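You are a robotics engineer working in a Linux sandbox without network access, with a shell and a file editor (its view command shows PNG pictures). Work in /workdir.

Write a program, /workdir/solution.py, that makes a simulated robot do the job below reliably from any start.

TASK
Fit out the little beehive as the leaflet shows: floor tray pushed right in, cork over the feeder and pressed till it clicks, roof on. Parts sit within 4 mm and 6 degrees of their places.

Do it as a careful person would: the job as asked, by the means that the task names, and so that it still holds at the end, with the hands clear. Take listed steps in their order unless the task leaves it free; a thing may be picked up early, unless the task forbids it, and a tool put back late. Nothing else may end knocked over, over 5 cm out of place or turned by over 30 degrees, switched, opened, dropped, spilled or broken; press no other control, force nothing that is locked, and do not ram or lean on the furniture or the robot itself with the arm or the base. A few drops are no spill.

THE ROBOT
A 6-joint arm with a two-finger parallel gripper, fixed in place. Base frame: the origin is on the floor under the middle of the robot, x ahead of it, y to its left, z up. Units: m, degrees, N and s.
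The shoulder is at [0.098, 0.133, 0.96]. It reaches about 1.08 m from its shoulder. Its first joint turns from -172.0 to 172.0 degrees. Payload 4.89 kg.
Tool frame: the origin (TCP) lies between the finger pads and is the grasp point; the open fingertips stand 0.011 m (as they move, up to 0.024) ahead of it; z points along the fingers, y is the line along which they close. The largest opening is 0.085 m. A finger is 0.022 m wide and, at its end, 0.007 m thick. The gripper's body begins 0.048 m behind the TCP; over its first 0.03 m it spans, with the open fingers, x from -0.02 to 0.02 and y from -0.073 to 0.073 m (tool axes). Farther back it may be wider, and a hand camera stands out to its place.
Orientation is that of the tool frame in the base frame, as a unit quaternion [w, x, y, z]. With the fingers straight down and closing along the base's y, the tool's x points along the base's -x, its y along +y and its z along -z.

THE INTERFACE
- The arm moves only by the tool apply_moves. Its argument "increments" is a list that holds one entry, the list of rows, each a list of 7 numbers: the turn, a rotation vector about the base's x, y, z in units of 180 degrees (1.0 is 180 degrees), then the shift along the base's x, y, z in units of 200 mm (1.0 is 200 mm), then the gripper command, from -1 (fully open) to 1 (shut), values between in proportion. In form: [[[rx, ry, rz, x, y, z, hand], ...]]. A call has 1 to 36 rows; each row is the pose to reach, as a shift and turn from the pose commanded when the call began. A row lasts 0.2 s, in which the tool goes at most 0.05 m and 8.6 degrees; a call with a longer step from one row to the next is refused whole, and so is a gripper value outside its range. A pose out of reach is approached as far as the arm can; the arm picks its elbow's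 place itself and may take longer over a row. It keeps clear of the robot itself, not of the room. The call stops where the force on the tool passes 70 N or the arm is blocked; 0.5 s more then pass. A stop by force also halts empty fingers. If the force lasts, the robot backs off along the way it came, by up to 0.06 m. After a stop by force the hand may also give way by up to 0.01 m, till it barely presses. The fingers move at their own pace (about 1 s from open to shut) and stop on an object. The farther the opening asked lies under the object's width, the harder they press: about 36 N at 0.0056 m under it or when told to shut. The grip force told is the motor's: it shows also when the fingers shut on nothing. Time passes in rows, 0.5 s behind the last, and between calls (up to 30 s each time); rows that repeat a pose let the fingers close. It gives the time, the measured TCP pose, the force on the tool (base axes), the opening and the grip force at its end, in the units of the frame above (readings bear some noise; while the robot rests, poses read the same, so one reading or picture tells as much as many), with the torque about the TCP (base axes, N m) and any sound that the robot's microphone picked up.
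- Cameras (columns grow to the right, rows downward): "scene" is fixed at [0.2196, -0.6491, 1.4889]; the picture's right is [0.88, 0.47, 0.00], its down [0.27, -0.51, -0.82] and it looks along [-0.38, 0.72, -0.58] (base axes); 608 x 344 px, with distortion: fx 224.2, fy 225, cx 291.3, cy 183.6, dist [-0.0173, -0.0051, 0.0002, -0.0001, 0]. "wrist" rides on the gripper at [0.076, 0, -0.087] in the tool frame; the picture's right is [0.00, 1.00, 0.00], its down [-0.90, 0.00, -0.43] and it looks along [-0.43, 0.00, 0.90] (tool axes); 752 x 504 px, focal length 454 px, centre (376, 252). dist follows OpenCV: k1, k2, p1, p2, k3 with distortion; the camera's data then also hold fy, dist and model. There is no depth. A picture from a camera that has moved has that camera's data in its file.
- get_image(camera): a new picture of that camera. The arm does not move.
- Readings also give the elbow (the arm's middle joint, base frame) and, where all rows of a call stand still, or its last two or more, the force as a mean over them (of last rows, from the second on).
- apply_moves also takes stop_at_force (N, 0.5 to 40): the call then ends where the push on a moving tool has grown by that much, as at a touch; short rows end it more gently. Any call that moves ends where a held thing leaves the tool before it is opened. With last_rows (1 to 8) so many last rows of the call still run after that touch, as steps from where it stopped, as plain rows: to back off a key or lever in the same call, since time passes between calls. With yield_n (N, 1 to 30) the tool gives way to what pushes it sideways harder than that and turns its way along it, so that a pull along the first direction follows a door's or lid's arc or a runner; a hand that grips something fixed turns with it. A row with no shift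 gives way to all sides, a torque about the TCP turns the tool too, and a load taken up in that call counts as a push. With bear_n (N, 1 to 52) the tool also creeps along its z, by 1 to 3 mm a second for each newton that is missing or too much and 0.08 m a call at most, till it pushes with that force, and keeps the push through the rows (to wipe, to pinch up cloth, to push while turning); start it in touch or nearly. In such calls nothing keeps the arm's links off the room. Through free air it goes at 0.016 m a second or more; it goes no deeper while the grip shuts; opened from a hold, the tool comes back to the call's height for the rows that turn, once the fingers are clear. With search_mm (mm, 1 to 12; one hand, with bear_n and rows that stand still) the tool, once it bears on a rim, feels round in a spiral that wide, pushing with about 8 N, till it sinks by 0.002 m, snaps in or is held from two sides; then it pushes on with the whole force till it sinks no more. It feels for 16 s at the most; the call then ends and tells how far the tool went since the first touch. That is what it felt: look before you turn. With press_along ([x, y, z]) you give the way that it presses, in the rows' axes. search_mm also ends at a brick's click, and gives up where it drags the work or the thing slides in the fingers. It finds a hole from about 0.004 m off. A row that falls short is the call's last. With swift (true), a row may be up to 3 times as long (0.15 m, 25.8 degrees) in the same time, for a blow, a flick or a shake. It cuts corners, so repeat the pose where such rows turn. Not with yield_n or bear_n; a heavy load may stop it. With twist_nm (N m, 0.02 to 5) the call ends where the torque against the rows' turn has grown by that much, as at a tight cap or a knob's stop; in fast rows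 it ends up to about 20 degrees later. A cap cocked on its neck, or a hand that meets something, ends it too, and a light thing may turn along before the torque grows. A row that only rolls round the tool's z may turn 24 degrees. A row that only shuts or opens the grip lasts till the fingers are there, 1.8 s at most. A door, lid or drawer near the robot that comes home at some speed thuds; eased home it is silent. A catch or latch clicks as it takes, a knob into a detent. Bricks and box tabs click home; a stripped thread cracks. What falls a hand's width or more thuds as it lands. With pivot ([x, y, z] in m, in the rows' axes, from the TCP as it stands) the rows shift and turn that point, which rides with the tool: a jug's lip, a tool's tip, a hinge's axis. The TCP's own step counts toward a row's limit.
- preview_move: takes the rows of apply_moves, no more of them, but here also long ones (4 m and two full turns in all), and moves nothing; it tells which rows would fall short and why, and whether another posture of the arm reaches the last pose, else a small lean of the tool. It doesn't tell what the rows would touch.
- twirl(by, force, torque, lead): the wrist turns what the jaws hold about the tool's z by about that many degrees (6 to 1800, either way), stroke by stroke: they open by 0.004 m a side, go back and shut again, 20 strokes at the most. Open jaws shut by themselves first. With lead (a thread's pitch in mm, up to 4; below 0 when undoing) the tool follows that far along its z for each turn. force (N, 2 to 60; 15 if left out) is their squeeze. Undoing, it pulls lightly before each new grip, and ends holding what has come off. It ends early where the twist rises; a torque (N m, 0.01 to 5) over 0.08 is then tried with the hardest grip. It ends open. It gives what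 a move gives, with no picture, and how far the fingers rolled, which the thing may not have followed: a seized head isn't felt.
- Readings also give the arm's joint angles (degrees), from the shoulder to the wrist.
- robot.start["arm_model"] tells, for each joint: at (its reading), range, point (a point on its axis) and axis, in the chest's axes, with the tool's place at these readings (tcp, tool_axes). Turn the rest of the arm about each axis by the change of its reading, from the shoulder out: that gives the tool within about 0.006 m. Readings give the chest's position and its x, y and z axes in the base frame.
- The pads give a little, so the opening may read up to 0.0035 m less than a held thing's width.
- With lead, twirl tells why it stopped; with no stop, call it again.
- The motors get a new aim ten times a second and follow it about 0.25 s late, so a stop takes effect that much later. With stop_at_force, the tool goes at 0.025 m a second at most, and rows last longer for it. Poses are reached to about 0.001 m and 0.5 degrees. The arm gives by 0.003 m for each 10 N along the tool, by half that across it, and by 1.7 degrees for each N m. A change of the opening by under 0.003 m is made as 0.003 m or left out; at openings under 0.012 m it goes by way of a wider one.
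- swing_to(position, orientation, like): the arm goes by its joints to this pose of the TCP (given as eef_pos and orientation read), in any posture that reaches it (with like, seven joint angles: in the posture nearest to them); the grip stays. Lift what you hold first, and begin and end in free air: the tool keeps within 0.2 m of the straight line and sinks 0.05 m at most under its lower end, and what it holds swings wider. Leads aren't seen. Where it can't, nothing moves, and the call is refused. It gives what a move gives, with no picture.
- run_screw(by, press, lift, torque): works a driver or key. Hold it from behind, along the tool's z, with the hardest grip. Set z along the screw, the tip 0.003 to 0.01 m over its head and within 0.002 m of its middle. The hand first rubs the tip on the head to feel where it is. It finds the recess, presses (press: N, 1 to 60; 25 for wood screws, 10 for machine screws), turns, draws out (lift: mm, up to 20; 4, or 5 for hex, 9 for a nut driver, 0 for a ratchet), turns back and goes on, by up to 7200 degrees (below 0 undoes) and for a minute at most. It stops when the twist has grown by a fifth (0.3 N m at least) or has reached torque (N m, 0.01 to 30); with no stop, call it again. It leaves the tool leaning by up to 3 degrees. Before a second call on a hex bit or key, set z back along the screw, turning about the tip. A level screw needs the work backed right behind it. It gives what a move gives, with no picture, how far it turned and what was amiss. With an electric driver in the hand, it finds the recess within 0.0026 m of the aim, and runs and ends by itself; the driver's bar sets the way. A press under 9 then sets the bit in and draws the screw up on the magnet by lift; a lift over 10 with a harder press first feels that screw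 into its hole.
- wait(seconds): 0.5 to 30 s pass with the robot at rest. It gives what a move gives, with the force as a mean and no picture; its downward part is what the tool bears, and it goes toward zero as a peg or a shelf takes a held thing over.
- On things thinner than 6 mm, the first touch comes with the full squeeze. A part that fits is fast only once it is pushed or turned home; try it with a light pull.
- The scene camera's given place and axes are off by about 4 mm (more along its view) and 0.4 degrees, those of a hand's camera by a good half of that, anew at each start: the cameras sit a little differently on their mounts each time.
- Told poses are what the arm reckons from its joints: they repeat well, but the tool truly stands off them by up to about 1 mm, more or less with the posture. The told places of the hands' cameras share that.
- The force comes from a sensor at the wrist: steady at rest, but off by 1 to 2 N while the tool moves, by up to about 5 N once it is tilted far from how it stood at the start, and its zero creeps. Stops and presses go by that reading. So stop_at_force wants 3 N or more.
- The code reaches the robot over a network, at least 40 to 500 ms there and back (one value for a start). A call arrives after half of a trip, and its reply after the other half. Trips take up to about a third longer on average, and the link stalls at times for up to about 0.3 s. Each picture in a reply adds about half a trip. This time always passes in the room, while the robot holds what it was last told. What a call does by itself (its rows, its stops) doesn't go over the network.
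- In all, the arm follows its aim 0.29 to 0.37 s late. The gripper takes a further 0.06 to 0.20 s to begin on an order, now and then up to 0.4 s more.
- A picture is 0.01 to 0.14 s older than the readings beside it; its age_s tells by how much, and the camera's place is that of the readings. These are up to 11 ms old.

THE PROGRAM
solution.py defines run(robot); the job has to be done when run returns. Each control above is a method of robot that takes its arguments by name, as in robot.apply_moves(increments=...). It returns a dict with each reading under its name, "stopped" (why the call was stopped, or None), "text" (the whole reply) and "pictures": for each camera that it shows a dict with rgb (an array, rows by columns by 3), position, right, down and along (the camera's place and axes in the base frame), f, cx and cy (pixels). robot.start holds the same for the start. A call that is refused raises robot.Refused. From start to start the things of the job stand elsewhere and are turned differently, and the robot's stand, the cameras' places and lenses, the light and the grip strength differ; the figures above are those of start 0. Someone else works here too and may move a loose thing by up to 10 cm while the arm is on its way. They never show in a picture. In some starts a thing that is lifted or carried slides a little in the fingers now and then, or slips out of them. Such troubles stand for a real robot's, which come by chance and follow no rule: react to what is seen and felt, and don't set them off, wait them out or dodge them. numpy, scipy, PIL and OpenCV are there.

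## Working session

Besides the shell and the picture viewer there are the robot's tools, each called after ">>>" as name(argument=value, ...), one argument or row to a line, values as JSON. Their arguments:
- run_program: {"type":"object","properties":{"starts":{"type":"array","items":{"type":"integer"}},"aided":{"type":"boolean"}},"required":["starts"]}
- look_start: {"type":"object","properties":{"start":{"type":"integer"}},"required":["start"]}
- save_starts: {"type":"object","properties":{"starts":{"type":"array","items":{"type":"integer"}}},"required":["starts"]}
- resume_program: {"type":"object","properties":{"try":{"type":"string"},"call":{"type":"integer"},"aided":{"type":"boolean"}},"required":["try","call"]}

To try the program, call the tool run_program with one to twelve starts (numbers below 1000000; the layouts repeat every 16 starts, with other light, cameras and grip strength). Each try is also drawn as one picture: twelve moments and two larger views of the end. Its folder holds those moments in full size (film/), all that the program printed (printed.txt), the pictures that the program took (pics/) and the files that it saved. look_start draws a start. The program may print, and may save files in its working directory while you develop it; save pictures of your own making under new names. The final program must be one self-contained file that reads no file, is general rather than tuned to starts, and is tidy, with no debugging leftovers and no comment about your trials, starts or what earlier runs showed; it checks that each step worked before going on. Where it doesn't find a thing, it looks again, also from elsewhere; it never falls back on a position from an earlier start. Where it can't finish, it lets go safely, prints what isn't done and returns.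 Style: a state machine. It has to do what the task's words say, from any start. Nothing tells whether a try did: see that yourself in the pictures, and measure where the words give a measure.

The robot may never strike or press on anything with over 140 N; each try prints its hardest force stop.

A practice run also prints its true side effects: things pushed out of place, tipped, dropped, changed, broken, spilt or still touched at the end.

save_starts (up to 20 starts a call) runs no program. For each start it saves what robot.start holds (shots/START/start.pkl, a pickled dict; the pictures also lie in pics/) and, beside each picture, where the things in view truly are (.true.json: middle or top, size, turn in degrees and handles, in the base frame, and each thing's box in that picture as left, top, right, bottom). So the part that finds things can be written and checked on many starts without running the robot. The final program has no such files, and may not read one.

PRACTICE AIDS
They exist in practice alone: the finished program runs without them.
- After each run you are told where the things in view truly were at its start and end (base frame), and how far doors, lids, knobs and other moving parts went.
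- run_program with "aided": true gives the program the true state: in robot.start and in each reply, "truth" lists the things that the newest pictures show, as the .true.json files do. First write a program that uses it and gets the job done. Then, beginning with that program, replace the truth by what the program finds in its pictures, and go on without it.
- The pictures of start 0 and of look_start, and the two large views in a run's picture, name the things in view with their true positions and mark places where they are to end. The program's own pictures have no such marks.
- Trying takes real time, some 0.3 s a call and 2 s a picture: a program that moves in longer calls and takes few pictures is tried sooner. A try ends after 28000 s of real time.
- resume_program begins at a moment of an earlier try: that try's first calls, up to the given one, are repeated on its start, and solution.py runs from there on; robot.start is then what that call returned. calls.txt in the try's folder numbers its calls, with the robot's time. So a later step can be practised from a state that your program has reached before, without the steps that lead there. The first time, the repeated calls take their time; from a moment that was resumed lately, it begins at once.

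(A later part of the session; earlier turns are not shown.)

```bash
cd /workdir; cat dev/p3_view.py dev/p4_arm.py
```

```text
# ---------------------------------------------------------------- pictures and edge fitting

class Mount:
    """How the hand camera truly sits, as a correction to its told place, and how firmly that is known."""

    def __init__(self):
        self.error = np.zeros(6)
        self.firmness = np.diag(1 / spread((3, 3, 3, 0.25, 0.25, 0.25)) ** 2)


class View:
    """A picture of the hand camera."""

    def __init__(self, picture, tool, opening, mount):
        self.rgb, self.tool, self.opening, self.mount = picture["rgb"], tool, opening, mount
        axes = np.array([picture["right"], picture["down"], picture["along"]], float).T
        u, _, vt = np.linalg.svd(axes)
        self.told = pose(picture["position"], u @ vt)
        self.f = np.array([picture["f"], picture.get("fy", picture["f"])])
        self.centre = np.array([picture["cx"], picture["cy"]]) - 0.5
        self.dist = np.array(picture.get("dist", np.zeros(5)), float)
        self.size = np.array(self.rgb.shape[1::-1])
        self.smooth = cv2.GaussianBlur(np.sqrt(self.rgb.astype(np.float32) + 8) * 16, (0, 0), 0.7)
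        self.hand, self.shades = self._hand_mask(), {}

    @property
    def camera(self):
        return self.told @ twist(self.mount.error)

    def slopes(self):
        """The blurred picture's gradients: rows, columns, colours, (right, down)."""
        return np.stack(np.gradient(cv2.GaussianBlur(self.smooth, (0, 0), 2.0), axis=(1, 0)), -1)

    def seen_from(self, tool):
        """The same camera with the tool at another pose, to tell what would be in sight from there."""
        view = copy.copy(self)
        view.told, view.tool = tool @ inv(self.tool) @ self.told, tool
        return view

    def _hand_mask(self):
        mask = np.zeros(self.rgb.shape[:2], np.uint8)
        for corners in finger_outlines(self.opening):
            uv = self.project(move(self.tool, corners))[0]
            cv2.fillConvexPoly(mask, cv2.convexHull(uv.astype(np.int32)), 1)
        return cv2.dilate(mask, np.ones((9, 9), np.uint8)) > 0

    def project(self, points, border=3):
        """Pixels of points in the base frame, and whether they lie in the picture."""
        q = move(inv(self.camera), points)
        xy = q[..., :2] / np.maximum(q[..., 2:], 0.005)
        ahead = q[..., 2] > 0.02
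        if self.dist.any():
            k1, k2, p1, p2, k3 = self.dist
            x, y = xy[..., 0], xy[..., 1]
            r = np.minimum(x * x + y * y, 2.0)
            xy = xy * (1 + r * (k1 + r * (k2 + r * k3)))[..., None] + np.stack(
                [2 * p1 * x * y + p2 * (r + 2 * x * x), p1 * (r + 2 * y * y) + 2 * p2 * x * y], -1)
        uv = xy * self.f + self.centre
        return uv, ahead & (uv > border).all(-1) & (uv < self.size - 1 - border).all(-1)

    def pixels(self, points):
        """Rows and columns of points, and whether the camera can see them past the fingers."""
        uv, inside = self.project(points)
        col = np.clip(uv[..., 0] + 0.5, 0, self.size[0] - 1).astype(int)
        row = np.clip(uv[..., 1] + 0.5, 0, self.size[1] - 1).astype(int)
        return row, col, inside & ~self.hand[row, col]

    def on_level(self, uv, z):
        """Where the rays through these pixels meet the level z."""
        K = np.array([[self.f[0], 0, self.centre[0]], [0, self.f[1], self.centre[1]], [0, 0, 1]])
        xy = cv2.undistortPoints(np.array(uv, float).reshape(-1, 1, 2), K, self.dist).reshape(-1, 2)
        C = self.camera
        rays = np.c_[xy, np.ones(len(xy))] @ C[:3, :3].T
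        return C[:3, 3] + rays * ((z - C[2, 3]) / np.minimum(rays[:, 2], -1e-3))[:, None]

    def unhidden(self, points, things):
        clear = np.ones(len(points), bool)
        for shape, T in things:
            back = inv(T)
            clear &= ~shape.hides(move(back, points), move(back, self.camera[:3, 3]))
        return clear

    def visible(self, shape, T, others=(), past_hand=False):
        """Indices of the shape's edge points that show in this picture."""
        sight = move(inv(T), self.camera[:3, 3]) - shape.points
        distance = np.linalg.norm(sight, axis=1)
        sight /= distance[:, None]
        a, b = np.sum(sight * shape.left, 1), np.sum(sight * shape.right, 1)
        narrower = np.minimum(a * shape.widths[:, 0], b * shape.widths[:, 1]) * self.f[0] / distance
        points = move(T, shape.points)
        seen = self.project(points)[1] if past_hand else self.pixels(points)[2]
        seen &= (a * b < 0) | shape.sharp & (np.minimum(a, b) > 0.05) & (narrower > 2.5)
        k = np.flatnonzero(seen & (np.abs(np.sum(sight * shape.tangents, 1)) < 0.999))
        lifted = move(T, shape.points[k] + 0.2 * MM * (shape.left[k] + shape.right[k]))
        return k[self.unhidden(lifted, [(shape, T), *others])]

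    def edge_hits(self, shape, T, k, reach):
        """For edge points: their pixels, normals, the offsets to the likeliest picture edge, and the trust in it.

        An edge is trusted as far as one of its sides is plain.
        """
        uv = self.project(move(T, shape.points[k]))[0]
        along = self.project(move(T, shape.points[k] + 0.2 * MM * shape.tangents[k]))[0] - uv
        along /= np.linalg.norm(along, axis=1, keepdims=True) + 1e-9
        normal = np.stack([-along[:, 1], along[:, 0]], 1)
        steps = np.arange(-np.ceil(reach) - 6, np.ceil(reach) + 6.1, 0.5)
        spots = uv[:, None] + steps[None, :, None] * normal[:, None]
        profile = 0
        for side in (-2, -1, 0, 1, 2):
            at = (spots + side * along[:, None]).astype(np.float32)
            profile = profile + cv2.remap(self.smooth, at[..., 0], at[..., 1], cv2.INTER_LINEAR) / 5
        slope = np.linalg.norm(profile[:, 2:] - profile[:, :-2], axis=2)
        before, peak, after = slope[:, 10:-12], slope[:, 11:-11], slope[:, 12:-10]
        offsets = steps[12:-12] + 0.25 * (before - after) / np.minimum(before - 2 * peak + after, -1e-6)
        busy = cv2.blur(slope, (7, 1))
        plain = 1 / (1 + (np.minimum(busy[:, 3:-19], busy[:, 19:-3]) / 7) ** 2)
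        is_peak = (peak >= before) & (peak > after) & (peak > 3.5)
        merit = np.where(is_peak, np.sqrt(np.minimum(peak, 40)) * plain * np.exp(-(offsets / reach) ** 2), 0)
        best = np.arange(len(k)), merit.argmax(1)
        return uv, normal, offsets[best], (merit[best] > 0.5) * plain[best]

    def equations(self, shape, T, k, reach):
        """Weighted least-squares rows that draw the edges onto the picture's: by the thing's twist, by the mount's."""
        _, normal, offset, trust = self.edge_hits(shape, T, k, reach)
        p = shape.points[k]
        to_camera = inv(self.camera) @ T
        q = move(to_camera, p)
        n = normal * self.f / q[:, 2:]
        pull = np.c_[n, -np.sum(n * q[:, :2], 1) / q[:, 2]]
        local = pull @ to_camera[:3, :3]
        weight = np.sqrt(trust / (1 + (offset / (0.25 * reach)) ** 2))
        by_thing = np.c_[local, np.cross(p, local)] * weight[:, None]
        by_mount = -np.c_[pull, np.cross(q, pull)] * weight[:, None]
        return by_thing, by_mount, offset * weight


ON_TABLE = (50, 50, 0.02, 0.01, 0.01, 30)
FREE = (20, 20, 20, 20, 20, 20)


def spread(sigmas):
    """A pose's uncertainty, from mm and degrees to m and radians."""
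    return np.array(sigmas, float) * np.r_[[MM] * 3, [np.pi / 180] * 3]


def fit(views, shape, T, sigmas=ON_TABLE, others=(), reaches=(6, 4, 3, 2, 2, 1.5, 1.5), pivot=np.eye(4), prior=None):
    """Draws the pose T onto the pictures' edges; sigmas tell how far it may stray from the prior, in the pivot's axes."""
    carry = np.kron(np.eye(2), pivot[:3, :3])
    carry[:3, 3:] = np.cross(pivot[:3, 3], np.eye(3)).T @ pivot[:3, :3]
    prior = T if prior is None else prior
    stiff = np.diag(1 / spread(sigmas) ** 2)
    for i, reach in enumerate(reaches):
        if i % 3 == 0:
            seen = [(v, k) for v in views for k in [v.visible(shape, T, others)] if len(k)]
        off = inv(prior @ pivot) @ T @ pivot
        H, g = stiff.copy(), -stiff @ np.r_[off[:3, 3], rotvec(off)]
        for view, k in seen:
            J, _, r = view.equations(shape, T, k, reach)
            J = J @ carry
            H += J.T @ J
            g += J.T @ r
        T = T @ pivot @ twist(np.linalg.solve(H, g)) @ inv(pivot)
    return twist(np.r_[T[:3, 3], rotvec(T)])


def edge_match(views, shape, T, others=()):
    """The share of the shape's visible edge points that lie on a picture edge, and their number."""
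    good = total = 0
    for view in views:
        k = view.visible(shape, T, others)
        if len(k):
            _, _, offset, trust = view.edge_hits(shape, T, k, 2.0)
            good += np.sum(trust * np.exp(-(offset / 1.1) ** 2))
            total += len(k)
    return good / max(total, 1), total


def search(views, shape, T, sigmas, others=(), pivot=np.eye(4), keep=5):
    """Fits from the pose T and from the likeliest poses round it; gives the best fit's pose, match and edge count."""
    draws = np.random.default_rng(0).normal(size=(2500, 6)) * np.linspace(0.15, 1, 2500)[:, None] ** 0.5
    steps = np.tile(np.eye(4), (len(draws), 1, 1))
    steps[:, :3, 3], turns = np.split(draws * spread(sigmas), 2, axis=1)
    steps[:, :3, :3] = Rotation.from_rotvec(turns).as_matrix()
    poses, scores = T @ pivot @ steps @ inv(pivot), np.zeros(len(draws))
    for view in views:
        k = view.visible(shape, T, others)
        if len(k):
            k = k[::1 + len(k) // 200]
            normals = view.edge_hits(shape, T, k, 1)[1]
            row, col, seen = view.pixels(shape.points[k] @ poses[:, :3, :3].transpose(0, 2, 1) + poses[:, None, :3, 3])
            across = np.linalg.norm(np.sum(view.slopes[row, col] * normals[:, None], -1), axis=-1)
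            scores += np.sum(np.sqrt(np.minimum(across, 12)) * seen, 1)
    starts, corners = [T], shape.cage[::1 + len(shape.cage) // 12]
    for start in poses[np.argsort(-scores)[:60]]:
        if len(starts) <= keep and all(np.abs(move(start, corners) - move(s, corners)).max() > 2.5 * MM for s in starts):
            starts.append(start)
    fits = [fit(views, shape, start, sigmas, others, (8, 5, 4, 3, 2, 2, 1.5, 1.5), pivot, T) for start in starts]
    found = [(F, *edge_match(views, shape, F, others)) for F in fits]
    return max(found, key=lambda f: f[1] * f[2] ** 0.3 * (1.03 if f is found[0] else 1))


def calibrate(mount, views, things):
    """Fits the camera's mount to the open finger pads and to things (shape, pose) on the table; gives their poses."""
    pads, things = pad_shape(views[0].opening), [(shape, levelled(T)) for shape, T in things]
    stiff, prior = np.tile(1 / spread(ON_TABLE) ** 2, 1 + len(things)), mount.error
    for reach in (4, 3, 3, 2, 2, 1.5, 1.5, 1.5):
        H, g = np.diag(stiff), np.zeros(len(stiff))
        H[:6, :6], g[:6] = mount.firmness, mount.firmness @ (prior - mount.error)
        for view in views:
            for i, (shape, T) in enumerate(things):
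                k = view.visible(shape, T, things[:i] + things[i + 1:])
                if len(k):
                    by_thing, by_mount, r = view.equations(shape, T, k, reach)
                    J, at = np.c_[by_mount, by_thing], np.r_[0:6, 6 + 6 * i:12 + 6 * i]
                    H[np.ix_(at, at)] += J.T @ J
                    g[at] += J.T @ r
            _, J, r = view.equations(pads, view.tool, view.visible(pads, view.tool, past_hand=True), reach + 1)
            H[:6, :6] += J.T @ J / len(views)
            g[:6] += J.T @ r / len(views)
        step = np.linalg.solve(H, g).reshape(-1, 6)
        mount.error = mount.error + step[0]
        things = [(shape, T @ twist(s)) for (shape, T), s in zip(things, step[1:])]
    mount.firmness = np.linalg.inv(np.linalg.inv(H)[:6, :6])
    return [T for _, T in things]


def line_up(mount, views):
    """A first guess of the mount: the shift that puts the finger pads' edges on the strongest edges in the pictures."""
    view, pads = views[0], pad_shape(views[0].opening)
    mean = cv2.GaussianBlur(np.mean([v.smooth.mean(-1) for v in views], 0), (0, 0), 1.5)
    slopes = np.stack(np.gradient(mean)[::-1], -1)
    k = view.visible(pads, view.tool, past_hand=True)
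    normals, points = view.edge_hits(pads, view.tool, k, 1)[1], move(view.tool, pads.points[k])
    shifts = np.array(list(itertools.product(np.arange(-6, 6.1, 0.5) * MM, repeat=3)))
    uv = view.project(points - (shifts @ view.camera[:3, :3].T)[:, None])[0]
    col, row = np.clip(uv + 0.5, 0, view.size - 1).astype(int).transpose(2, 0, 1)
    mount.error = mount.error + np.r_[shifts[np.sqrt(np.abs(np.sum(slopes[row, col] * normals, -1))).sum(1).argmax()], 0, 0, 0]


# ---------------------------------------------------------------- the arm

class Kinematics:
    """The arm's joints for tool poses and back, in the elbow-up posture. Angles are in degrees."""

    UPPER, FORE, SIDE, WRIST, HAND = 0.425, 0.392, 0.134, 0.1, 0.242

    def __init__(self, start):
        model = start["arm_model"]
        self.shoulder = np.array(start["chest position"]) + model["point"][0]
        limits = np.delete(np.array(model["range"], float), 2, axis=0)
        self.low = np.maximum(limits[:, 0] + 4, [-120, -60, 13, -60, 18, -180])
        self.high = np.minimum(limits[:, 1] - 4, [120, 110, 152, 215, 162, 180])

    def joints(self, poses):
        """Joint angles for a stack of poses; NaN where one is out of reach."""
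        poses = np.asarray(poses).reshape(-1, 4, 4)
        ahead, across = poses[:, :3, 2], poses[:, :3, 0]
        w = poses[:, :3, 3] - self.HAND * ahead - self.shoulder
        with np.errstate(invalid="ignore"):
            base = np.arctan2(w[:, 1], w[:, 0]) - np.arcsin(self.SIDE / np.hypot(w[:, 0], w[:, 1]))
            out = np.stack([np.cos(base), np.sin(base), 0 * base], 1)
            swing = np.arccos(np.clip(np.sum(ahead * np.cross(Z, out), 1), -1, 1))
            pitch = np.arctan2(-ahead[:, 2], np.sum(ahead * out, 1))
            offset = out * np.sin(pitch)[:, None] + Z * np.cos(pitch)[:, None]
            r, h = np.sum(w * out, 1) - self.WRIST * np.sin(pitch), w[:, 2] - self.WRIST * np.cos(pitch)
            elbow = np.arccos((r * r + h * h - self.UPPER ** 2 - self.FORE ** 2) / (2 * self.UPPER * self.FORE))
            lift = np.arctan2(r, h) - np.arctan2(self.FORE * np.sin(elbow), self.UPPER + self.FORE * np.cos(elbow))
            roll = np.arctan2(np.sum(np.cross(-offset, across) * ahead, 1), np.sum(-offset * across, 1))
            q = np.degrees(np.stack([base, lift, elbow, lift + elbow + np.pi / 2 - pitch, swing, roll], 1))
            q[~((q >= self.low) & (q <= self.high)).all(1)] = np.nan
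        return q

    def reaches(self, poses):
        """Whether the arm can pass through these poses one after the other."""
        q = self.joints(poses)
        return not np.isnan(q).any() and (len(q) < 2 or np.abs(np.diff(q, axis=0)).max() < 40)

    def links(self, q):
        """Elbow, end of the forearm, the two wrist points and the tool's poses for a stack of joint angles."""
        base, lift, elbow, bend, swing, roll = np.radians(np.atleast_2d(q)).T
        out = np.stack([np.cos(base), np.sin(base), 0 * base], 1)
        side = np.cross(Z, out)

        def leaning(angle):
            return out * np.sin(angle)[:, None] + Z * np.cos(angle)[:, None]

        pitch = lift + elbow + np.pi / 2 - bend
        knee = self.shoulder + self.UPPER * leaning(lift)
        fore = knee + self.FORE * leaning(lift + elbow)
        first = fore + self.SIDE * side
        second = first + self.WRIST * leaning(pitch)
        ahead = leaning(pitch + np.pi / 2) * np.sin(swing)[:, None] + side * np.cos(swing)[:, None]
        across = -leaning(pitch) * np.cos(roll)[:, None] - np.cross(ahead, leaning(pitch)) * np.sin(roll)[:, None]
        poses = np.tile(np.eye(4), (len(base), 1, 1))
        poses[:, :3] = np.stack([across, np.cross(ahead, across), ahead, second + self.HAND * ahead], 2)
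        return knee, fore, first, second, poses

    def spheres(self, q):
        """Spheres (x, y, z, radius) along the forearm and the wrist, for a stack of joint angles."""
        knee, fore, first, second, _ = self.links(q)
        runs = ((knee, fore, (0.3, 0.45, 0.6, 0.72, 0.84, 0.94)), (fore, first, (-0.1, 0.25, 0.6, 0.95)),
                (first, second, (0.3, 0.65, 1.05)))
        centres = np.stack([a + (b - a) * t for a, b, ts in runs for t in ts], 1)
        return np.concatenate([centres, np.full(centres.shape[:2] + (1,), 0.046)], 2)


def straight(A, B, step=0.012, degrees=5.0):
    """Poses along the straight way from A to B, both included."""
    distance, angle = apart(A, B)
    return [blend(A, B, t) for t in np.linspace(0, 1, 2 + int(max(distance / step, angle / degrees)))]


def pointing(heading, lean=0.0, roll=0.0):
    """A tool pose that points down, leaning toward the heading; without roll, the camera stands behind it."""
    return turn(Z, heading) @ turn(Y, 180 - lean) @ turn(Z, roll)


def viewing(target, distance, heading, pitch, glance=0.0):
    """The tool pose from which the camera sees the target along this heading and pitch, glance degrees to its side."""
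    camera = shift(*target) @ turn(Z, heading) @ turn(Y, 90 + pitch) @ turn(Z, 90) @ turn(Y, glance)
    camera = camera @ shift(*(-distance * turn(Y, -glance)[:3, 2]))
    u, _, vt = np.linalg.svd(CAMERA[:3, :3])
    return camera @ inv(pose(CAMERA[:3, 3], u @ vt))


class Arm:
    """Moves the robot. It keeps the latest readings, and the pose last commanded as its aim."""

    def __init__(self, robot):
        self.robot, self.mount = robot, Mount()
        self.kinematics = Kinematics(robot.start)
        self.grip, self.clicked, self.random = -1.0, False, np.random.default_rng(0)
        self.read(robot.start)
        self.aim = self.tool

    def read(self, reply):
        self.reply = reply
        w, *xyz = reply["orientation"]
        self.tool = pose(reply["eef_pos"], Rotation.from_quat([*xyz, w]).as_matrix())
        self.opening = float(np.clip(reply["opening"], 0, WIDEST + MM))
        self.clicked |= any(sound in str(reply.get("heard")) for sound in ("snap", "click"))
        self.force = np.array(reply.get("mean force", reply["force"]), float)
        return reply

    def run(self, poses, **options):
        """Goes through the poses, one a row; tells why it was stopped, or None."""
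        for first in range(0, len(poses), 36):
            part = poses[first:first + 36]
            rows = [[*(rotvec(T[:3, :3] @ self.aim[:3, :3].T) / np.pi), *((T[:3, 3] - self.aim[:3, 3]) / 0.2), self.grip]
                    for T in part]
            stopped = self.read(self.robot.apply_moves(increments=[np.array(rows, float).tolist()], **options))["stopped"]
            if stopped:
                passed = [T for a, b in zip([self.aim] + part, part) for T in straight(a, b, 0.2 * MM, 1)]
                nearest = min(passed, key=lambda T: np.dot(apart(T, self.tool), (1, MM)))
                self.aim = nearest if "row's line" in stopped else self.tool
                return stopped
            self.aim = part[-1]
        return None

    def follow(self, way, speed=0.2, spin=38.0, **options):
        """Goes along a way of poses at about this speed (m/s and degrees/s), easing in and out if it is fast."""
        way, fast = [self.aim] + list(way), speed > 0.05
        costs = [max(d / speed, a / spin) + 1e-9 for d, a in map(apart, way, way[1:])]
        times = np.r_[0, np.cumsum(costs)]
        pace = np.ones(int(np.ceil(times[-1] / 0.2)) + fast)
        pace[[0, -1]] = 0.5 if fast else 1
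        poses = []
        for t in np.cumsum(pace) / pace.sum() * times[-1]:
            i = min(np.searchsorted(times, t, "right") - 1, len(costs) - 1)
            poses.append(blend(way[i], way[i + 1], (t - times[i]) / costs[i]))
        stopped = self.run(poses + poses[-1:] * fast, **options)
        if fast and not stopped:
            self.aim = blend(self.aim, self.tool, 0.4)
        return stopped

    def settle(self, target, points, tolerance, weights=(1, 1, 0.3)):
        """Comes to a pose in free air anew until these points of the tool frame stand within the tolerance.

        The arm leaves out small corrections, but each fresh approach ends a little differently.
        """
        for tries in range(12):
            error = move(self.tool, points) - move(target, points)
            if np.linalg.norm(error * weights, axis=1).max() < tolerance * (1 + 0.07 * tries):
                break
            self.aim = blend(self.aim, self.tool, 1 / (tries + 2))
            signs = self.random.choice((-1, 1), 5)
            aside = pose(target[:3, 3] + np.r_[signs[:2], 1] * 1.3 * MM, (turn(signs[2:], 0.9) @ target)[:3, :3])
            self.run([aside, target, target])
        note("settle", tries, np.abs(error).max(0) * 1000)
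        self.aim = target

    def open_to(self, opening):
        grip, self.grip = self.grip, float(np.clip(1 - 2 * opening / WIDEST, -1, 1))
        if grip != self.grip:
            self.run([self.aim])

    def picture(self):
        return View(self.robot.get_image(camera="wrist")["pictures"]["wrist"], self.tool, self.opening, self.mount)
```

```bash
cd /workdir; cat dev/p5_find.py dev/p6_things.py dev/p7_scene.py
```

```text
# ---------------------------------------------------------------- finding things by their colours

# Logarithms of red to green, of green to blue and of the brightness, less the table's: middle and spread.
COLOURS = {"table": ((0, 0, -0.15), (0.045, 0.05, 0.45)), "wood": ((0.22, 0.01, 0.4), (0.07, 0.055, 0.22)),
           "cork": ((0.34, 0.16, -0.05), (0.06, 0.07, 0.3)), "white": ((0.11, -0.17, 0.55), (0.06, 0.06, 0.25)),
           "blue": ((-0.2, -0.65, -0.25), (0.16, 0.19, 0.5)), "green": ((-0.55, 0.2, -0.8), (0.17, 0.14, 0.7)),
           "yellow": ((0.4, 1.0, -0.35), (0.12, 0.3, 0.55)), "red": ((0.92, -0.02, -0.25), (0.16, 0.1, 0.4))}


def hues(rgb):
    level = np.log(cv2.blur(rgb, (3, 3)).astype(np.float32) + 6)
    return np.stack([level[..., 0] - level[..., 1], level[..., 1] - level[..., 2], level.mean(-1)], -1)


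def table_hue(views):
    """The colour of the table top, the commonest pale green in the pictures."""
    h = np.vstack([hues(v.rgb)[::4, ::4].reshape(-1, 3) for v in views])
    hue = np.median(h[(np.abs(h[:, 1] - h[:, 0] - 0.39) < 0.21) & (np.abs(h[:, 0] + h[:, 1] - 0.15) < 0.4)], 0)
    return np.median(h[np.linalg.norm(h[:, :2] - hue[:2], axis=1) < 0.08], 0)


def likeness(view, colour, table):
    """How much each pixel looks like this colour, from 0 to 1."""
    if colour not in view.shades:
        h = hues(view.rgb) - np.float32(table)
        bare = np.hypot(h[..., 0], h[..., 1]) < 0.06
        h[..., 2] -= np.clip(np.median(h[bare, 2]), -0.3, 0.3) if bare.mean() > 0.05 else 0
        middle, width = np.float32(COLOURS[colour])
        view.shades[colour] = 1 / (1 + (np.sum(((h - middle) / width) ** 2, -1) / 5) ** 3)
    return view.shades[colour]


def covered(view, things):
    """The pixels that the hand or these things cover."""
    mask = view.hand.astype(np.uint8)
    for shape, T in things:
        for solid in shape.solids:
            corners = move(T, solid.corners)
            if move(inv(view.camera), corners)[:, 2].min() > 0.02:
                cv2.fillConvexPoly(mask, cv2.convexHull(view.project(corners)[0].astype(np.int32)), 1)
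    return mask > 0


class Blot:
    """A thing's look from afar: solids of one colour, known by the contrast across their outlines."""

    def __init__(self, colour, solids, blur):
        self.colour, self.blur = colour, blur * MM
        rows = np.vstack([s.edge_points(2.2 * blur) for s in solids])
        self.points, _, self.left, self.right = np.split(rows[:, :12], 4, axis=1)
        self.outward = (self.left + self.right) / np.linalg.norm(self.left + self.right, axis=1, keepdims=True)
        self.middle = self.points.mean(0)
        self.radius = np.linalg.norm(self.points - self.middle, axis=1).max()

    def contrast(self, shades, poses, blur):
        """For a stack of poses, how well the outline parts this colour from others in the (view, shade) pairs."""
        total, count = np.zeros(len(poses)), np.zeros(len(poses))
        for view, shade in shades:
            near = np.flatnonzero(view.project(poses[:, :3] @ np.r_[self.middle, 1], -250)[1])
            eyes = np.einsum("nji,nj->ni", poses[near, :3, :3], view.camera[:3, 3] - poses[near, :3, 3])
            a, b = (eyes @ n.T - np.sum(self.points * n, 1) for n in (self.left, self.right))
            i, k = np.nonzero(a * b < 0)
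            T = poses[near[i]]
            at = np.einsum("nij,nj->ni", T[:, :3, :3], self.points[k]) + T[:, :3, 3]
            out = np.einsum("nij,nj->ni", T[:, :3, :3], self.outward[k]) * blur
            sides = [np.where(seen, shade[row, col], np.nan) for row, col, seen in map(view.pixels, (at - out, at + out))]
            known = ~np.isnan(sides[0] - sides[1])
            total += np.bincount(near[i[known]], (sides[0] - sides[1])[known], len(poses))
            count += np.bincount(near[i[known]], minlength=len(poses))
        return total / (count + 0.12 * len(self.points))

    def guesses(self, shades, rest, cells, keep=6):
        """The likeliest poses over the table's cells, for the thing lying as the pose rest tells."""
        middle = move(rest, self.middle)
        rest = shift(-middle[0], -middle[1]) @ rest
        present = np.zeros(len(cells), bool)
        for view, shade in shades:
            size = int(view.f[0] * self.radius / max(view.camera[2, 3] - TABLE - middle[2], 0.1)) | 1
            row, col, seen = view.pixels(np.c_[cells, np.full(len(cells), TABLE + middle[2])])
            present |= seen & (cv2.blur(np.nan_to_num(shade), (size, size))[row, col] > 0.08)
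        spin = min(np.degrees(1.3 * self.blur / self.radius), 20)
        places = np.array([(x, y, a) for x, y in cells[present] for a in np.arange(0, 360, spin)]).reshape(-1, 3)

        def score(batch, blur):
            return np.concatenate([self.contrast(shades, planars(batch[i:i + 4000]) @ rest, blur)
                                   for i in range(0, len(batch), 4000)])

        found, scores = [], score(places, self.blur) if len(places) else np.zeros(1)
        steps = np.array(list(itertools.product((0, -1, 1), repeat=3))) * (self.blur, self.blur, spin)
        while len(found) < keep and scores.max() > 0.12:
            place = places[scores.argmax()]
            scores[(np.hypot(*(places[:, :2] - place[:2]).T) < self.radius / 2) & (np.abs(wrap(places[:, 2] - place[2])) < 50)] = 0
            for share in (0.7, 0.5, 0.35, 0.25, 0.15, 0.1):
                near = score(place + share * steps, max(min(1.5 * share, 1) * self.blur, 3 * MM))
                place = place + share * steps[near.argmax()]
            found.append((near.max(), planar(*place) @ rest))
        return found


# ---------------------------------------------------------------- the things and the ways to hold them

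UPRIGHT = np.eye(4)
FACE_DOWN, ON_BACK = resting(GATE, turn(X, 68)), resting(GATE, turn(X, -90))


class Grasp:
    """A way to hold a thing: where the closed fingertips stand (mm), the line of closing, and where the hand is."""

    def __init__(self, tip, closing, body, width, opening, cost=0.0):
        self.width, self.opening, self.cost = width * MM, opening * MM, cost
        self.loosened = min(max(width + 5.5, 15), opening) * MM
        z, y = -unit(body), unit(closing)
        self.pose = self.entry = pose(np.array(tip) * MM - z * tip_ahead(self.width), np.array([np.cross(y, z), y, z]).T)

    def askew(self, axis, degrees):
        """The same grasp, come to at an angle about this axis: the closing fingers turn the thing into line."""
        grasp, tip = copy.copy(self), shift(*move(self.pose, (0, 0, tip_ahead(self.width) - 8 * MM)))
        grasp.entry, grasp.cost = tip @ turn(axis, degrees) @ inv(tip) @ self.pose, self.cost + abs(degrees) / 12
        return grasp


def from_above(x, y, z, closing, width, opening, leans=(0, 15, 30, 42, 52), cost=0.0):
    """Grasps down to the height z, upright or leaning, with the camera on either side."""
    side = np.cross(closing, Z)
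    return [Grasp((x, y, z + 11 * np.sin(abs(a))), s * np.array(closing), Z * np.cos(a) + side * np.sin(a),
                  width, opening, cost + abs(a))
            for a in np.radians(sorted({*leans, *(-a for a in leans)})) for s in (1, -1)]


def all_round(z, width, opening, step, leans):
    return [g for a in np.radians(np.arange(0, 180, step))
            for g in from_above(0, 0, z, (np.cos(a), np.sin(a), 0), width, opening, leans)]


def lug_grasps():
    """Grasps on the gate's lug, with the hand leaning from the gate's top toward its front."""
    return [Grasp((0, -16 + 2.5 * np.sin(a), 59), s * X, Z * np.cos(a) - Y * np.sin(a), 10, 30, abs(a - 0.7))
            for a in np.radians((22, 30, 36, 42, 48, 55)) for s in (1, -1)]


def side_grasps():
    """Grasps on the gate's two sides, from its back."""
    bodies = [Y * np.cos(a) + Z * np.sin(a) for a in np.radians(np.r_[-36:12:4, 12:81:8])]
    return [Grasp((0, -1.5, z) - 9 * body, s * X, body, 60, opening, 0.02 * abs(58 - z) + (80 - opening) / 20)
            for body in bodies for s in (1, -1) for z in (58, 46, 66) for opening in (80, 70)]


def end_grasps():
    """Grasps on the gate's two ends: square to its plate, or level when it lies face down."""
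    bodies = [Y * np.cos(a) + X * np.sin(a) for a in np.radians(np.arange(-70, 71, 10))]
    square = [Grasp((x, -1.5, 36) - 8 * body, s * Z, body, 72, 85, 1 + abs(x) / 40)
              for body in bodies for s in (1, -1) for x in (-16, -8, 0, 8, 16)]
    middle = move(FACE_DOWN, GATE.corners)[:, 1].min() / MM + 38
    level = [g for x in (0, -6, 6) for g in from_above(x, middle, 1.3, Y, 76, 85, (0, 15, 22, 28, 32, 36, 42), 1.5 + abs(x) / 30)]
    for grasp in level:
        grasp.pose = grasp.entry = inv(FACE_DOWN) @ grasp.pose
    return square + level


def skewed_grasps():
    """Grasps on the gate's sides, for when it lies face down and the hand can't come square to it."""
    return [g.askew(FACE_DOWN[2, :3], a) for g in side_grasps() if g.opening > 0.075 for a in (-24, -16, -8, 8, 16, 24)]


class Thing:
    """A thing of the job: what it looks like, how it may lie and be held, and where it is."""

    def __init__(self, name, shape, blot, grasps=(), rests=(UPRIGHT,), alike=1, rolls=1.0):
        self.name, self.shape, self.blot, self.grasps, self.rests = name, shape, blot, grasps, rests
        self.play = np.array([5, 0.6, 5, 1, 6, rolls])
        self.turns = [turn(Z, 360 * i / alike) for i in range(alike)]
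        self.pose = self.holder = self.seat = None
        self.lost, self.haunts = False, []

    @property
    def body(self):
        return self.shape, self.pose

    @property
    def middle(self):
        return move(self.pose, self.shape.middle)


def outline_of(*solids):
    return [Solid(np.vstack([s.corners for s in solids]) / MM)]


def kit():
    """The things of the job, in the order in which they are easiest to find."""
    gate_rests = [FACE_DOWN, ON_BACK, resting(GATE, turn(X, 90)), shift(z=6 * MM)]
    gate_rests += [resting(GATE, turn(X, 84) @ turn(Z, a)) for a in (-50, -28, 28, 50)]
    things = [
        Thing("hive", HIVE, Blot("yellow", [box(both(122), both(68), (FLOOR, RIM))], 18),
              [g for y in both(62) for g in from_above(0, y, 110, Y, 12, 40, (0, 15))]),
        Thing("roof", ROOF, Blot("red", outline_of(*ROOF.solids[:2]), 20),
              [g for x in (0, -20, 20) for g in from_above(x, 0, 61, Y, 20, 42, cost=abs(x) / 20)], alike=2),
        Thing("crown board", BOARD, Blot("wood", BOARD.solids[:1], 18), all_round(7.5, 22, 44, 90, (0, 15, 30)), rolls=6),
        Thing("floor tray", TRAY, Blot("white", outline_of(*TRAY.solids), 18), from_above(-101.5, 0, 5.5, X, 7, 26, (0, 15, 30))),
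        Thing("feeder", FEEDER, Blot("green", outline_of(*FEEDER.solids), 14),
              from_above(0, 0, 82, Y, 8, 32, (0, 15)), alike=2),
        Thing("rack", RACK, None),
        Thing("gate", GATE, Blot("blue", [box(both(30), (-3, 0), (0, 72))], 10), lug_grasps(), gate_rests),
        Thing("gate holder", STAND, Blot("cork", outline_of(*STAND.solids), 10), alike=2),
        Thing("cork", CORK, Blot("cork", [prism(circle(0, 0, 20, 12), 2, (7, 19))], 8),
              all_round(8.5, 40, 62, 15, (0, 15, 25, 32, 40)), alike=12),
        Thing("excluder", EXCLUDER, None, from_above(0, 0, 95, X, 4, 20, (0, 15, 30)), alike=2)]
    bar_grasps = [g for z in (87, 90.5, 94) for g in from_above(0, 0, z, X, 18, 29, (0, 15, 30), (z - 87) / 40)]
    things += [Thing(f"frame {i + 1}", FRAME, None, bar_grasps, alike=2) for i in range(4)]
    return {thing.name: thing for thing in things}


# ---------------------------------------------------------------- the table and what stands on it

class TableMap:
    """The table's outline and the heights of whatever stands on it besides the things of the job."""

    CELL, CORNER, SIZE = 0.01, np.array([-0.3, -0.8]), (180, 220)
    LEVELS = (0.03, 0.06, 0.1, 0.16, 0.3)

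    def __init__(self, views, hue, bodies):
        cells = np.stack(np.meshgrid(*map(np.arange, self.SIZE), indexing="ij"), -1) * self.CELL + self.CORNER
        clear = np.zeros((1 + len(self.LEVELS), *self.SIZE), bool)
        other, shown = np.zeros((2, *self.SIZE), bool)
        for view in views:
            green = cv2.medianBlur(np.uint8(likeness(view, "table", hue) > 0.4), 5) > 0
            hidden = covered(view, bodies)
            for i, level in enumerate((0,) + self.LEVELS):
                row, col, seen = view.pixels(np.insert(cells, 2, TABLE + level, axis=2))
                clear[i] |= seen & green[row, col]
                if i == 0:
                    other |= seen & ~hidden[row, col]
                    shown |= seen
        bare = cv2.morphologyEx(np.uint8(clear[0]), cv2.MORPH_OPEN, np.ones((5, 5), np.uint8))
        top, taken = np.zeros((2, *self.SIZE), np.uint8)
        cv2.fillConvexPoly(top, cv2.convexHull(cv2.findNonZero(bare)), 1)
        for shape, T in bodies:
            cv2.fillConvexPoly(taken, cv2.convexHull(np.int32(self.cell(move(T, shape.corners)))[::-1].T.copy()), 1)
        self.inside = cv2.distanceTransform(top, cv2.DIST_L2, 5) * self.CELL
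        strange = (self.inside > 0.025) & ~clear[0] & (other | ~shown) & ~cv2.dilate(taken, np.ones((3, 3), np.uint8)).astype(bool)
        strange = cv2.morphologyEx(np.uint8(strange), cv2.MORPH_OPEN, np.ones((3, 3), np.uint8)) > 0
        self.away = [cv2.distanceTransform(np.uint8(~strange | c), cv2.DIST_L2, 5) * self.CELL - self.CELL
                     for c in np.logical_or.accumulate(clear[:-1])]

    def cell(self, points):
        index = np.clip(np.round((points[..., :2] - self.CORNER) / self.CELL), 0, np.array(self.SIZE) - 1).astype(int)
        return index[..., 0], index[..., 1]

    def depth(self, points):
        """How far the points are from the unknown things."""
        at = self.cell(points)
        return np.min([np.maximum(away[at], points[..., 2] - TABLE - level) for away, level in zip(self.away, self.LEVELS)], 0)

    def margin(self, points):
        """How far the points lie within the table's edge."""
        return self.inside[self.cell(points)]


class Scene:
    """Where the things are, and how much room they leave."""

    def __init__(self, kinematics):
        self.kinematics, self.things = kinematics, kit()
        self.hue = self.table = None
        racked = [(f"frame {i + 1}", x) for i, x in enumerate(RACK_SLOTS)] + [("excluder", RACK_SHEET)]
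        for name, x in racked:
            self.things[name].holder, self.things[name].seat = self.things["rack"], at_mm(x, 0, 8)

    def contents(self, holder):
        return [thing for thing in self.things.values() if thing.holder is holder]

    def bodies(self, *but):
        return [thing.body for thing in self.things.values() if thing.pose is not None and thing not in but]

    def place(self, thing, T):
        """Notes a thing's pose; what sits in it goes along."""
        thing.pose, thing.lost = T, False
        for part in self.contents(thing):
            part.pose = T @ part.seat

    def cells(self, step, near=None, within=0.0):
        """Places on the table, all over it or near a point."""
        cells = np.array(list(itertools.product(np.arange(-0.2, 1.4, step), np.arange(-0.7, 1.3, step))))
        reach = np.linalg.norm(cells - self.kinematics.shoulder[:2], axis=1)
        keep = (reach > 0.25) & (reach < 1.25)
        return cells[keep if near is None else keep & (np.linalg.norm(cells - near[:2], axis=1) < within)]

    def looks(self, thing):
        """The shape and the blot by which a thing is known; the rack is known by what stands in it."""
        if thing.name != "rack":
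            return thing.shape, thing.blot
        parts = [[Solid(move(t.seat, s.corners) / MM, s.drawn) for s in t.shape.solids] for t in self.contents(thing)]
        bars = [solids[0] for t, solids in zip(self.contents(thing), parts) if t.shape is FRAME]
        return Shape(sum(parts, RACK.solids), 7), Blot("wood", bars or outline_of(*RACK.solids), 10)

    def seek(self, thing, views, near=None, within=0.2):
        """The thing's pose as these pictures show it, or None."""
        (shape, blot), others = self.looks(thing), self.bodies(thing, *self.contents(thing))
        screens = [(s, at) for s, at in others if s.radius > 0.06]
        shades = [(v, np.where(covered(v, screens), np.nan, likeness(v, blot.colour, self.hue))) for v in views]
        cells = self.cells(1.2 * blot.blur, near, within)
        guesses = [g for rest in thing.rests for g in blot.guesses(shades, rest, cells)]
        guesses = sorted(guesses, key=lambda g: -g[0])[:12]
        sigmas = (30, 30, 30, 15, 15, 15) if len(thing.rests) > 1 else (50, 50, 1, 0.5, 0.5, 30)
        best, found = 1.0, None
        for contrast, T in guesses:
            if contrast > 0.55 * guesses[0][0]:
                T = fit(views, shape, T, sigmas, others, (8, 6, 4, 3, 3, 2, 2, 1.5))
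                merit = 1.5 * edge_match(views, shape, T, others)[0] + blot.contrast(shades, T[None], 4 * MM)[0]
                if merit > best and not any(s.depth(move(inv(at) @ T, shape.middle[None]))[0] < 0 for s, at in others):
                    best, found = merit, T
        return found

    def gaps(self, points, bodies, table=True):
        """How far the points are from these bodies, the unknown things and the table."""
        flat = points.reshape(-1, 3)
        gap = np.minimum(flat[:, 2] - TABLE if table else 1.0, self.table.depth(flat))
        for shape, T in bodies:
            local = move(inv(T), flat)
            near = np.flatnonzero(((local > shape.low - 0.11) & (local < shape.high + 0.11)).all(1))
            if len(near):
                gap[near] = np.minimum(gap[near], shape.depth(local[near]))
        return gap.reshape(points.shape[:-1])

    def room(self, poses, opening, bodies, load=None):
        """The least room along these tool poses for the fingers, the rest of the arm, and a load (shape, pose in hand)."""
        poses = np.asarray(poses).reshape(-1, 4, 4)
        if not self.kinematics.reaches(poses):
            return np.full(3, -1.0)
        hand, arm = hand_spheres(opening), self.kinematics.spheres(self.kinematics.joints(poses))
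        carried = np.zeros((0, 3)) if load is None else move(load[1], load[0].cage)
        points = np.vstack([hand[:, :3], carried]) @ poses[:, :3, :3].transpose(0, 2, 1) + poses[:, None, :3, 3]
        gap = self.gaps(np.concatenate([arm[..., :3], points], 1), bodies).min(0)
        gap -= np.r_[arm[0, :, 3], hand[:, 3], np.zeros(len(carried))]
        links, fingers, palm, rest = np.split(gap, np.cumsum([arm.shape[1], FINGER_SPHERES, len(hand) - FINGER_SPHERES]))
        return np.array([fingers.min(), min(palm.min(), links.min()), rest.min(initial=1.0)])

    def raised(self, T, level):
        """The pose raised to a level, and drawn toward the robot as far as it takes to be within reach."""
        inward = unit((self.kinematics.shoulder - T[:3, 3]) * (1, 1, 0))
        poses = np.array([shift(*(inward * pull + Z * max(level - T[2, 3], 0))) @ T for pull in np.arange(0, 0.3, 0.02)])
        return poses[np.argmax(~np.isnan(self.kinematics.joints(poses)[:, 0]))]

    def route(self, start, end, opening, bodies, load=None, margin=0.018):
        """Tool poses from start to end, up, over and down, as low as will do; None if there is no such way."""
        ends = self.room([start], opening, bodies, load), self.room([end], opening, bodies, load)
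        low, high = sorted((start[2, 3], end[2, 3]))
        for level in [low] + list(np.arange(high, TABLE + 0.52, 0.025)):
            a, b = self.raised(start, level), self.raised(end, level)
            q = self.kinematics.joints([a, b])
            if np.isnan(q).any():
                continue
            count = 3 + int(max(np.abs(q[1] - q[0]) * (1.1, 1, 0.7, 0.4, 0.4, 0.25)))
            over = self.kinematics.links(np.linspace(q[0], q[1], count))[-1]
            if self.room(over, opening, bodies, load).min() < margin:
                continue
            up, down = straight(start, a), straight(b, end)
            if all((self.room(way, opening, bodies, load) > np.minimum(there, 0.008) - 1.5 * MM).all()
                   for way, there in zip((up, down), ends)):
                return up + list(over) + down
        return None
```

```bash
cd /workdir; cat dev/p8_skills.py
```

```text
# ---------------------------------------------------------------- looking, taking and setting down

class Trouble(Exception):
    """Something didn't go as it should; the step may be tried again."""


STANDOFF = 0.09
SNUG = np.array([0.5, 5, 2]) * MM
FIRM = (0.3, 0.3, 0.3, 0.2, 0.2, 0.2)
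SURVEY = [(b, 1.0, 0.58, 55) for b in (-14, 12, 38, 64)] + [(b, 0.6, 0.5, 74) for b in (72, 46, 20, -6)]
SECOND_SURVEY = [(b, 0.85, 0.48, 72) for b in (-28, -3, 22, 47, 72)] + [(b, 0.48, 0.45, 85) for b in (60, 25, -10)]


class Hand:
    """The robot's skills: it looks at things, takes them, carries them and lets them go."""

    def __init__(self, robot):
        self.arm = Arm(robot)
        self.scene = Scene(self.arm.kinematics)
        self.view = None
        self.held = self.hold = self.taken = self.grasp = self.origin = None

    @property
    def load(self):
        return None if self.held is None else (self.held.shape, self.hold)

    def in_sight(self, tool, *but):
        """The bodies that may hide others, with the one in the hand at this pose of the tool."""
        carried = [] if self.held in (None, *but) else [(self.held.shape, tool @ self.hold)]
        return self.scene.bodies(self.held, *but) + carried

    # moving

    def go(self, way, **options):
        """Follows a way that should be free."""
        stopped = self.arm.follow(way, **options)
        self.check_hold()
        if stopped:
            raise Trouble(f"the arm was stopped: {stopped}")

    def feel(self, target, speed, force=4.0):
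        """Goes slowly toward a pose; tells whether something was in the way."""
        stopped = self.arm.follow([target], speed=speed, spin=10, stop_at_force=force)
        self.check_hold()
        return bool(stopped)

    def check_hold(self):
        if self.held is not None and self.arm.opening < max(0.6 * self.grasp.width - MM, 0.8 * MM):
            thing, self.held = self.held, None
            T = self.arm.tool @ self.hold
            thing.pose, thing.lost = shift(z=TABLE) @ resting(thing.shape, T), True
            raise Trouble(f"the {thing.name} slipped out of the fingers")

    def travel(self, target):
        """Goes to a pose by a way round the things, with as much room to spare as there is."""
        bodies = self.scene.bodies(self.held)
        for margin in (0.05 if self.held is None else 0.025, 0.016, 0.007):
            way = self.scene.route(self.arm.aim, target, self.arm.opening, bodies, self.load, margin)
            if way is not None:
                return self.go(way, speed=0.2 if self.held is None else 0.14)
        raise Trouble("there is no free way")

    def lift(self, height):
        self.go([self.scene.raised(self.arm.aim, self.arm.aim[2, 3] + height)], speed=0.05)

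    # looking

    def look(self):
        self.view = self.arm.picture()
        return self.view

    def sweep(self, stations):
        """Pictures from high above the table, toward points given by their bearing and range from the robot."""
        kinematics, views = self.arm.kinematics, []
        for bearing, reach, distance, pitch in stations:
            target = viewing(move(planar(*kinematics.shoulder[:2], bearing), (reach, 0, 0)), distance, bearing, pitch)
            if self.scene.table is None:
                self.go(kinematics.links(np.linspace(*kinematics.joints([self.arm.aim, target]), 30))[-1])
            else:
                self.travel(target)
            if self.held is None:
                self.arm.open_to(WIDEST)
            views.append(self.look())
        return views

    def views_of(self, thing, distance, count=1):
        """Pictures from where much of the thing shows, the later ones from other sides."""
        bodies, options, views = self.scene.bodies(self.held), [], []
        now, opening = self.arm.kinematics.joints(self.arm.aim)[0], WIDEST if self.held is None else self.arm.opening
        glances = (0,) if self.held is None else (0, -29, 29)
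        for heading, pitch, extra, glance in itertools.product(range(0, 360, 30), (85, 65, 50, 38), (0, 0.08), glances):
            T = viewing(thing.middle, distance + extra, heading, pitch, glance)
            if self.scene.room([T], opening, bodies, self.load).min() > 0.025:
                shown = len(self.view.seen_from(T).visible(*thing.body, self.in_sight(T, thing)))
                effort = np.abs(self.arm.kinematics.joints(T)[0] - now).max() / 700 + 2 * extra + abs(pitch - 65) / 150
                options.append(((shown + 1) * (1 - effort), T))
        while options and len(views) < count:
            T = max(options, key=lambda o: o[0])[1]
            options = [o for o in options if apart(o[1], T)[1] > 70]
            self.travel(T)
            if self.held is None:
                self.arm.open_to(WIDEST)
            views.append(self.look())
        return views

    def refit(self, thing, views, start=None, sigmas=None):
        """Follows the thing's pose in new pictures; tells whether it is still about where it was."""
        T = thing.pose if start is None else start
        if sigmas is None and abs(T[2, 3] - TABLE) < 2.5 * MM and tilt_of(T) < 2:
            T, sigmas = levelled(T), (8, 8, 0.3, 0.03, 0.03, 5)
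        elif sigmas is None and tilt_of(T) < 3.5:
            T, sigmas = planar(*T[:2, 3], yaw_of(T), T[2, 3]), (4, 5, 1, 0.1, 0.7, 2)
        others = self.in_sight(self.arm.tool, thing)
        T, match, count = search(views, thing.shape, T, sigmas or (6, 6, 6, 3, 3, 3), others)
        note("refit", thing, T, match, count)
        if match < 0.36 + 0.22 * np.exp(-count / 300) or count < 20:
            return False
        self.scene.place(thing, T)
        return True

    def spot(self, thing, views, near):
        """Tries to make out a thing in these pictures: in its holder, where it has been or was bound, or elsewhere."""
        if thing.holder is not None:
            return (self.refit(thing.holder, views) or self.spot(thing.holder, views, near)) and self.refit(thing, views)
        if any(self.refit(thing, views, T) for T in thing.haunts):
            return True
        T = self.scene.seek(thing, views, near) if self.scene.looks(thing)[1] is not None else None
        if T is not None:
            self.scene.place(thing, T)
        return T is not None

    def find(self, thing):
        """Looks for a thing that isn't where it was: round its last place, then all over the table."""
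        near = thing.middle
        if not (self.spot(thing, self.views_of(thing, 0.38, 2), near)
                or any(self.spot(thing, self.sweep(stations), None) for stations in (SURVEY, SECOND_SURVEY))):
            raise Trouble(f"the {thing.name} isn't to be seen")
        note("found", thing, thing.pose)

    def verify(self, thing, views):
        """Makes sure of a thing's pose; tells whether these pictures were enough."""
        if self.refit(thing, views):
            return True
        self.find(thing)
        return False

    def check_load(self):
        """Measures in a new picture how the thing sits in the fingers; it has slid only if the picture says so clearly."""
        thing, view = self.held, self.look()
        pivot = inv(self.hold) @ shift(z=0.015)
        best = fit([view], thing.shape, view.tool @ self.taken, FIRM, (), (4, 3, 3, 2, 2, 1.5), pivot)
        score, count = edge_match([view], thing.shape, best)
        note("hold", thing, best, score, count, inv(pivot) @ inv(self.taken) @ inv(view.tool) @ best @ pivot)
        for scale, start in ((1, self.hold), (1, inv(self.grasp.pose)), (2.5, self.hold), (2.5, None), (5, self.hold), (1, None)):
            T, match, count = search([view], thing.shape, best if start is None else view.tool @ start, scale * thing.play, (), pivot)
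            if match > score + 0.05 and count > 20:
                note("slid", thing, match, count, inv(pivot) @ inv(self.taken) @ inv(view.tool) @ T @ pivot)
                best, score, self.taken = T, match, inv(view.tool) @ T
            if score > 0.7:
                break
        self.hold = inv(view.tool) @ best

    # taking and setting down

    def way_in(self, T, grasp, bodies):
        """How the open hand can come to this grasp of a thing at T: from what offset, with what room; or None."""
        at = T @ grasp.entry
        if (self.arm.kinematics.reaches([at]) and (self.scene.room([at], grasp.opening, bodies) > SNUG).all()
                and self.scene.room([at], grasp.width + 2 * MM, bodies[:-1])[0] > 0):
            along = -at[:3, 2]
            over = self.scene.raised(at, at[2, 3] + 0.07)[:3, 3] - at[:3, 3]
            for back in (STANDOFF * along, (STANDOFF * along + over) / 2, over):
                room = self.scene.room(straight(shift(*back) @ at, at), grasp.opening, bodies)
                if (room > SNUG).all() and abs(back @ at[:3, 1]) < 0.03:
                    return back, room
        return None

    def choose(self, thing, T, grasps, usable=bool):
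        """The best grasp that the thing allows at the pose T and for which usable is true, and the offset to come from."""
        bodies = self.scene.bodies(thing, *self.scene.contents(thing)) + [(thing.shape, T)]
        now, options = self.arm.kinematics.joints(self.arm.aim)[0], []
        for grasp in grasps:
            way = self.way_in(T, grasp, bodies)
            if way is not None:
                q = self.arm.kinematics.joints(T @ grasp.entry)[0]
                cramped = max(0.0, 1 - way[1][1] / 0.02) / 2 + max(0.0, 1 - q[2] / 30) / 2
                options.append((grasp.cost + cramped + np.nan_to_num(np.abs(q - now).max()) / 900, grasp, way[0]))
        return next((o[1:] for o in sorted(options, key=lambda o: o[0]) if usable(o[1])), None)

    def pick(self, thing, grasps, usable):
        """Takes the thing with a grasp for which usable is true; tells False if there is none."""
        if thing.lost:
            self.find(thing)
        for _ in range(5):
            choice, before = self.choose(thing, thing.pose, grasps, usable), thing.pose
            if choice is None:
                return False
            grasp, back = choice
            note("grasp", thing, grasp.pose, grasp.cost, back)
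            self.travel(shift(*back) @ thing.pose @ grasp.entry)
            self.arm.open_to(grasp.opening)
            if self.verify(thing, [self.look()]) and np.all(np.less(apart(before, thing.pose), (5 * MM, 5))):
                self.close_on(thing, grasp, back)
                return True
        raise Trouble(f"the {thing.name} doesn't stay where it is seen")

    def close_on(self, thing, grasp, back):
        at = thing.pose @ grasp.entry
        near = shift(*(0.032 * unit(back))) @ at
        self.go([near], speed=0.1)
        self.arm.settle(near, [(0, 0, 0.03)], 0.7 * MM, (1, 1, 1))
        _, match, count = search([self.look()], *thing.body, (1.5,) * 6, self.scene.bodies(thing), keep=0)
        note("near", match, count)
        if (match > 0.45 or count < 20) and not self.feel(at, 0.02, 6):
            self.arm.open_to(0.0)
            note("grip", thing, self.arm.opening, self.arm.reply["gripper_force"], self.arm.force)
            if max(grasp.width - 4.5 * MM, 0.8 * MM) < self.arm.opening < grasp.width + 5 * MM:
                self.held, self.grasp, self.hold = thing, grasp, inv(self.arm.tool) @ thing.pose
                self.taken = self.hold
                self.origin, thing.holder, thing.haunts = thing.pose, None, [thing.pose]
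                return
            self.arm.open_to(grasp.opening)
        thing.lost = True
        self.go([shift(*back) @ at], speed=0.1)
        raise Trouble(f"the fingers missed the {thing.name}")

    def release(self, opening):
        """Lets go, and draws the fingers back."""
        thing, self.held = self.held, None
        self.scene.place(thing, self.arm.tool @ self.hold)
        self.arm.open_to(opening)
        self.go([self.arm.aim @ shift(z=-0.03), self.scene.raised(self.arm.aim @ shift(z=-STANDOFF), 0)], speed=0.08)
        thing.haunts = [thing.pose]

    def can_leave(self, thing, grasp, T):
        """Whether the thing, held so, can be set down at the pose T."""
        at = T @ grasp.pose
        way = [shift(z=0.03) @ at, shift(z=1.5 * MM) @ at, at @ shift(z=-0.04), at @ shift(z=-STANDOFF)]
        bodies = self.scene.bodies(thing, *self.scene.contents(thing))
        return bool((self.scene.room(way, grasp.opening, bodies) > SNUG + (0, 6 * MM, 0)).all())

    def set_down(self, T, height=0.012):
        """Brings what is held down on the table at the pose T."""
        self.travel(shift(z=height) @ T @ inv(self.hold))
        self.feel(shift(z=-4 * MM) @ T @ inv(self.hold), 0.008)

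    def put_back(self):
        """Returns what is held to where it was taken from."""
        self.set_down(self.origin, 0.03)
        self.release(self.grasp.opening)

    def free_spots(self, thing, radius):
        """Poses on the table with so much room round them, the roomiest and handiest first."""
        cells = self.scene.cells(0.04)
        points = np.c_[cells, np.full(len(cells), TABLE + 0.003)]
        room = np.minimum(self.scene.gaps(points, self.scene.bodies(thing), table=False), self.scene.table.margin(points) - 0.01)
        reach = np.linalg.norm(cells - self.arm.kinematics.shoulder[:2], axis=1)
        cost = np.abs(reach - 0.62) - 4 * np.minimum(room, radius + 0.05) + 0.1 * np.linalg.norm(points - thing.middle, axis=1)
        chosen = []
        for i in np.argsort(cost):
            if room[i] > radius and reach[i] < 0.85 and all(np.linalg.norm(cells[i] - c) > 0.07 for c in chosen):
                chosen.append(cells[i])
        return [planar(*cell, yaw) for cell in chosen[:8] for yaw in range(0, 360, 30)]
```

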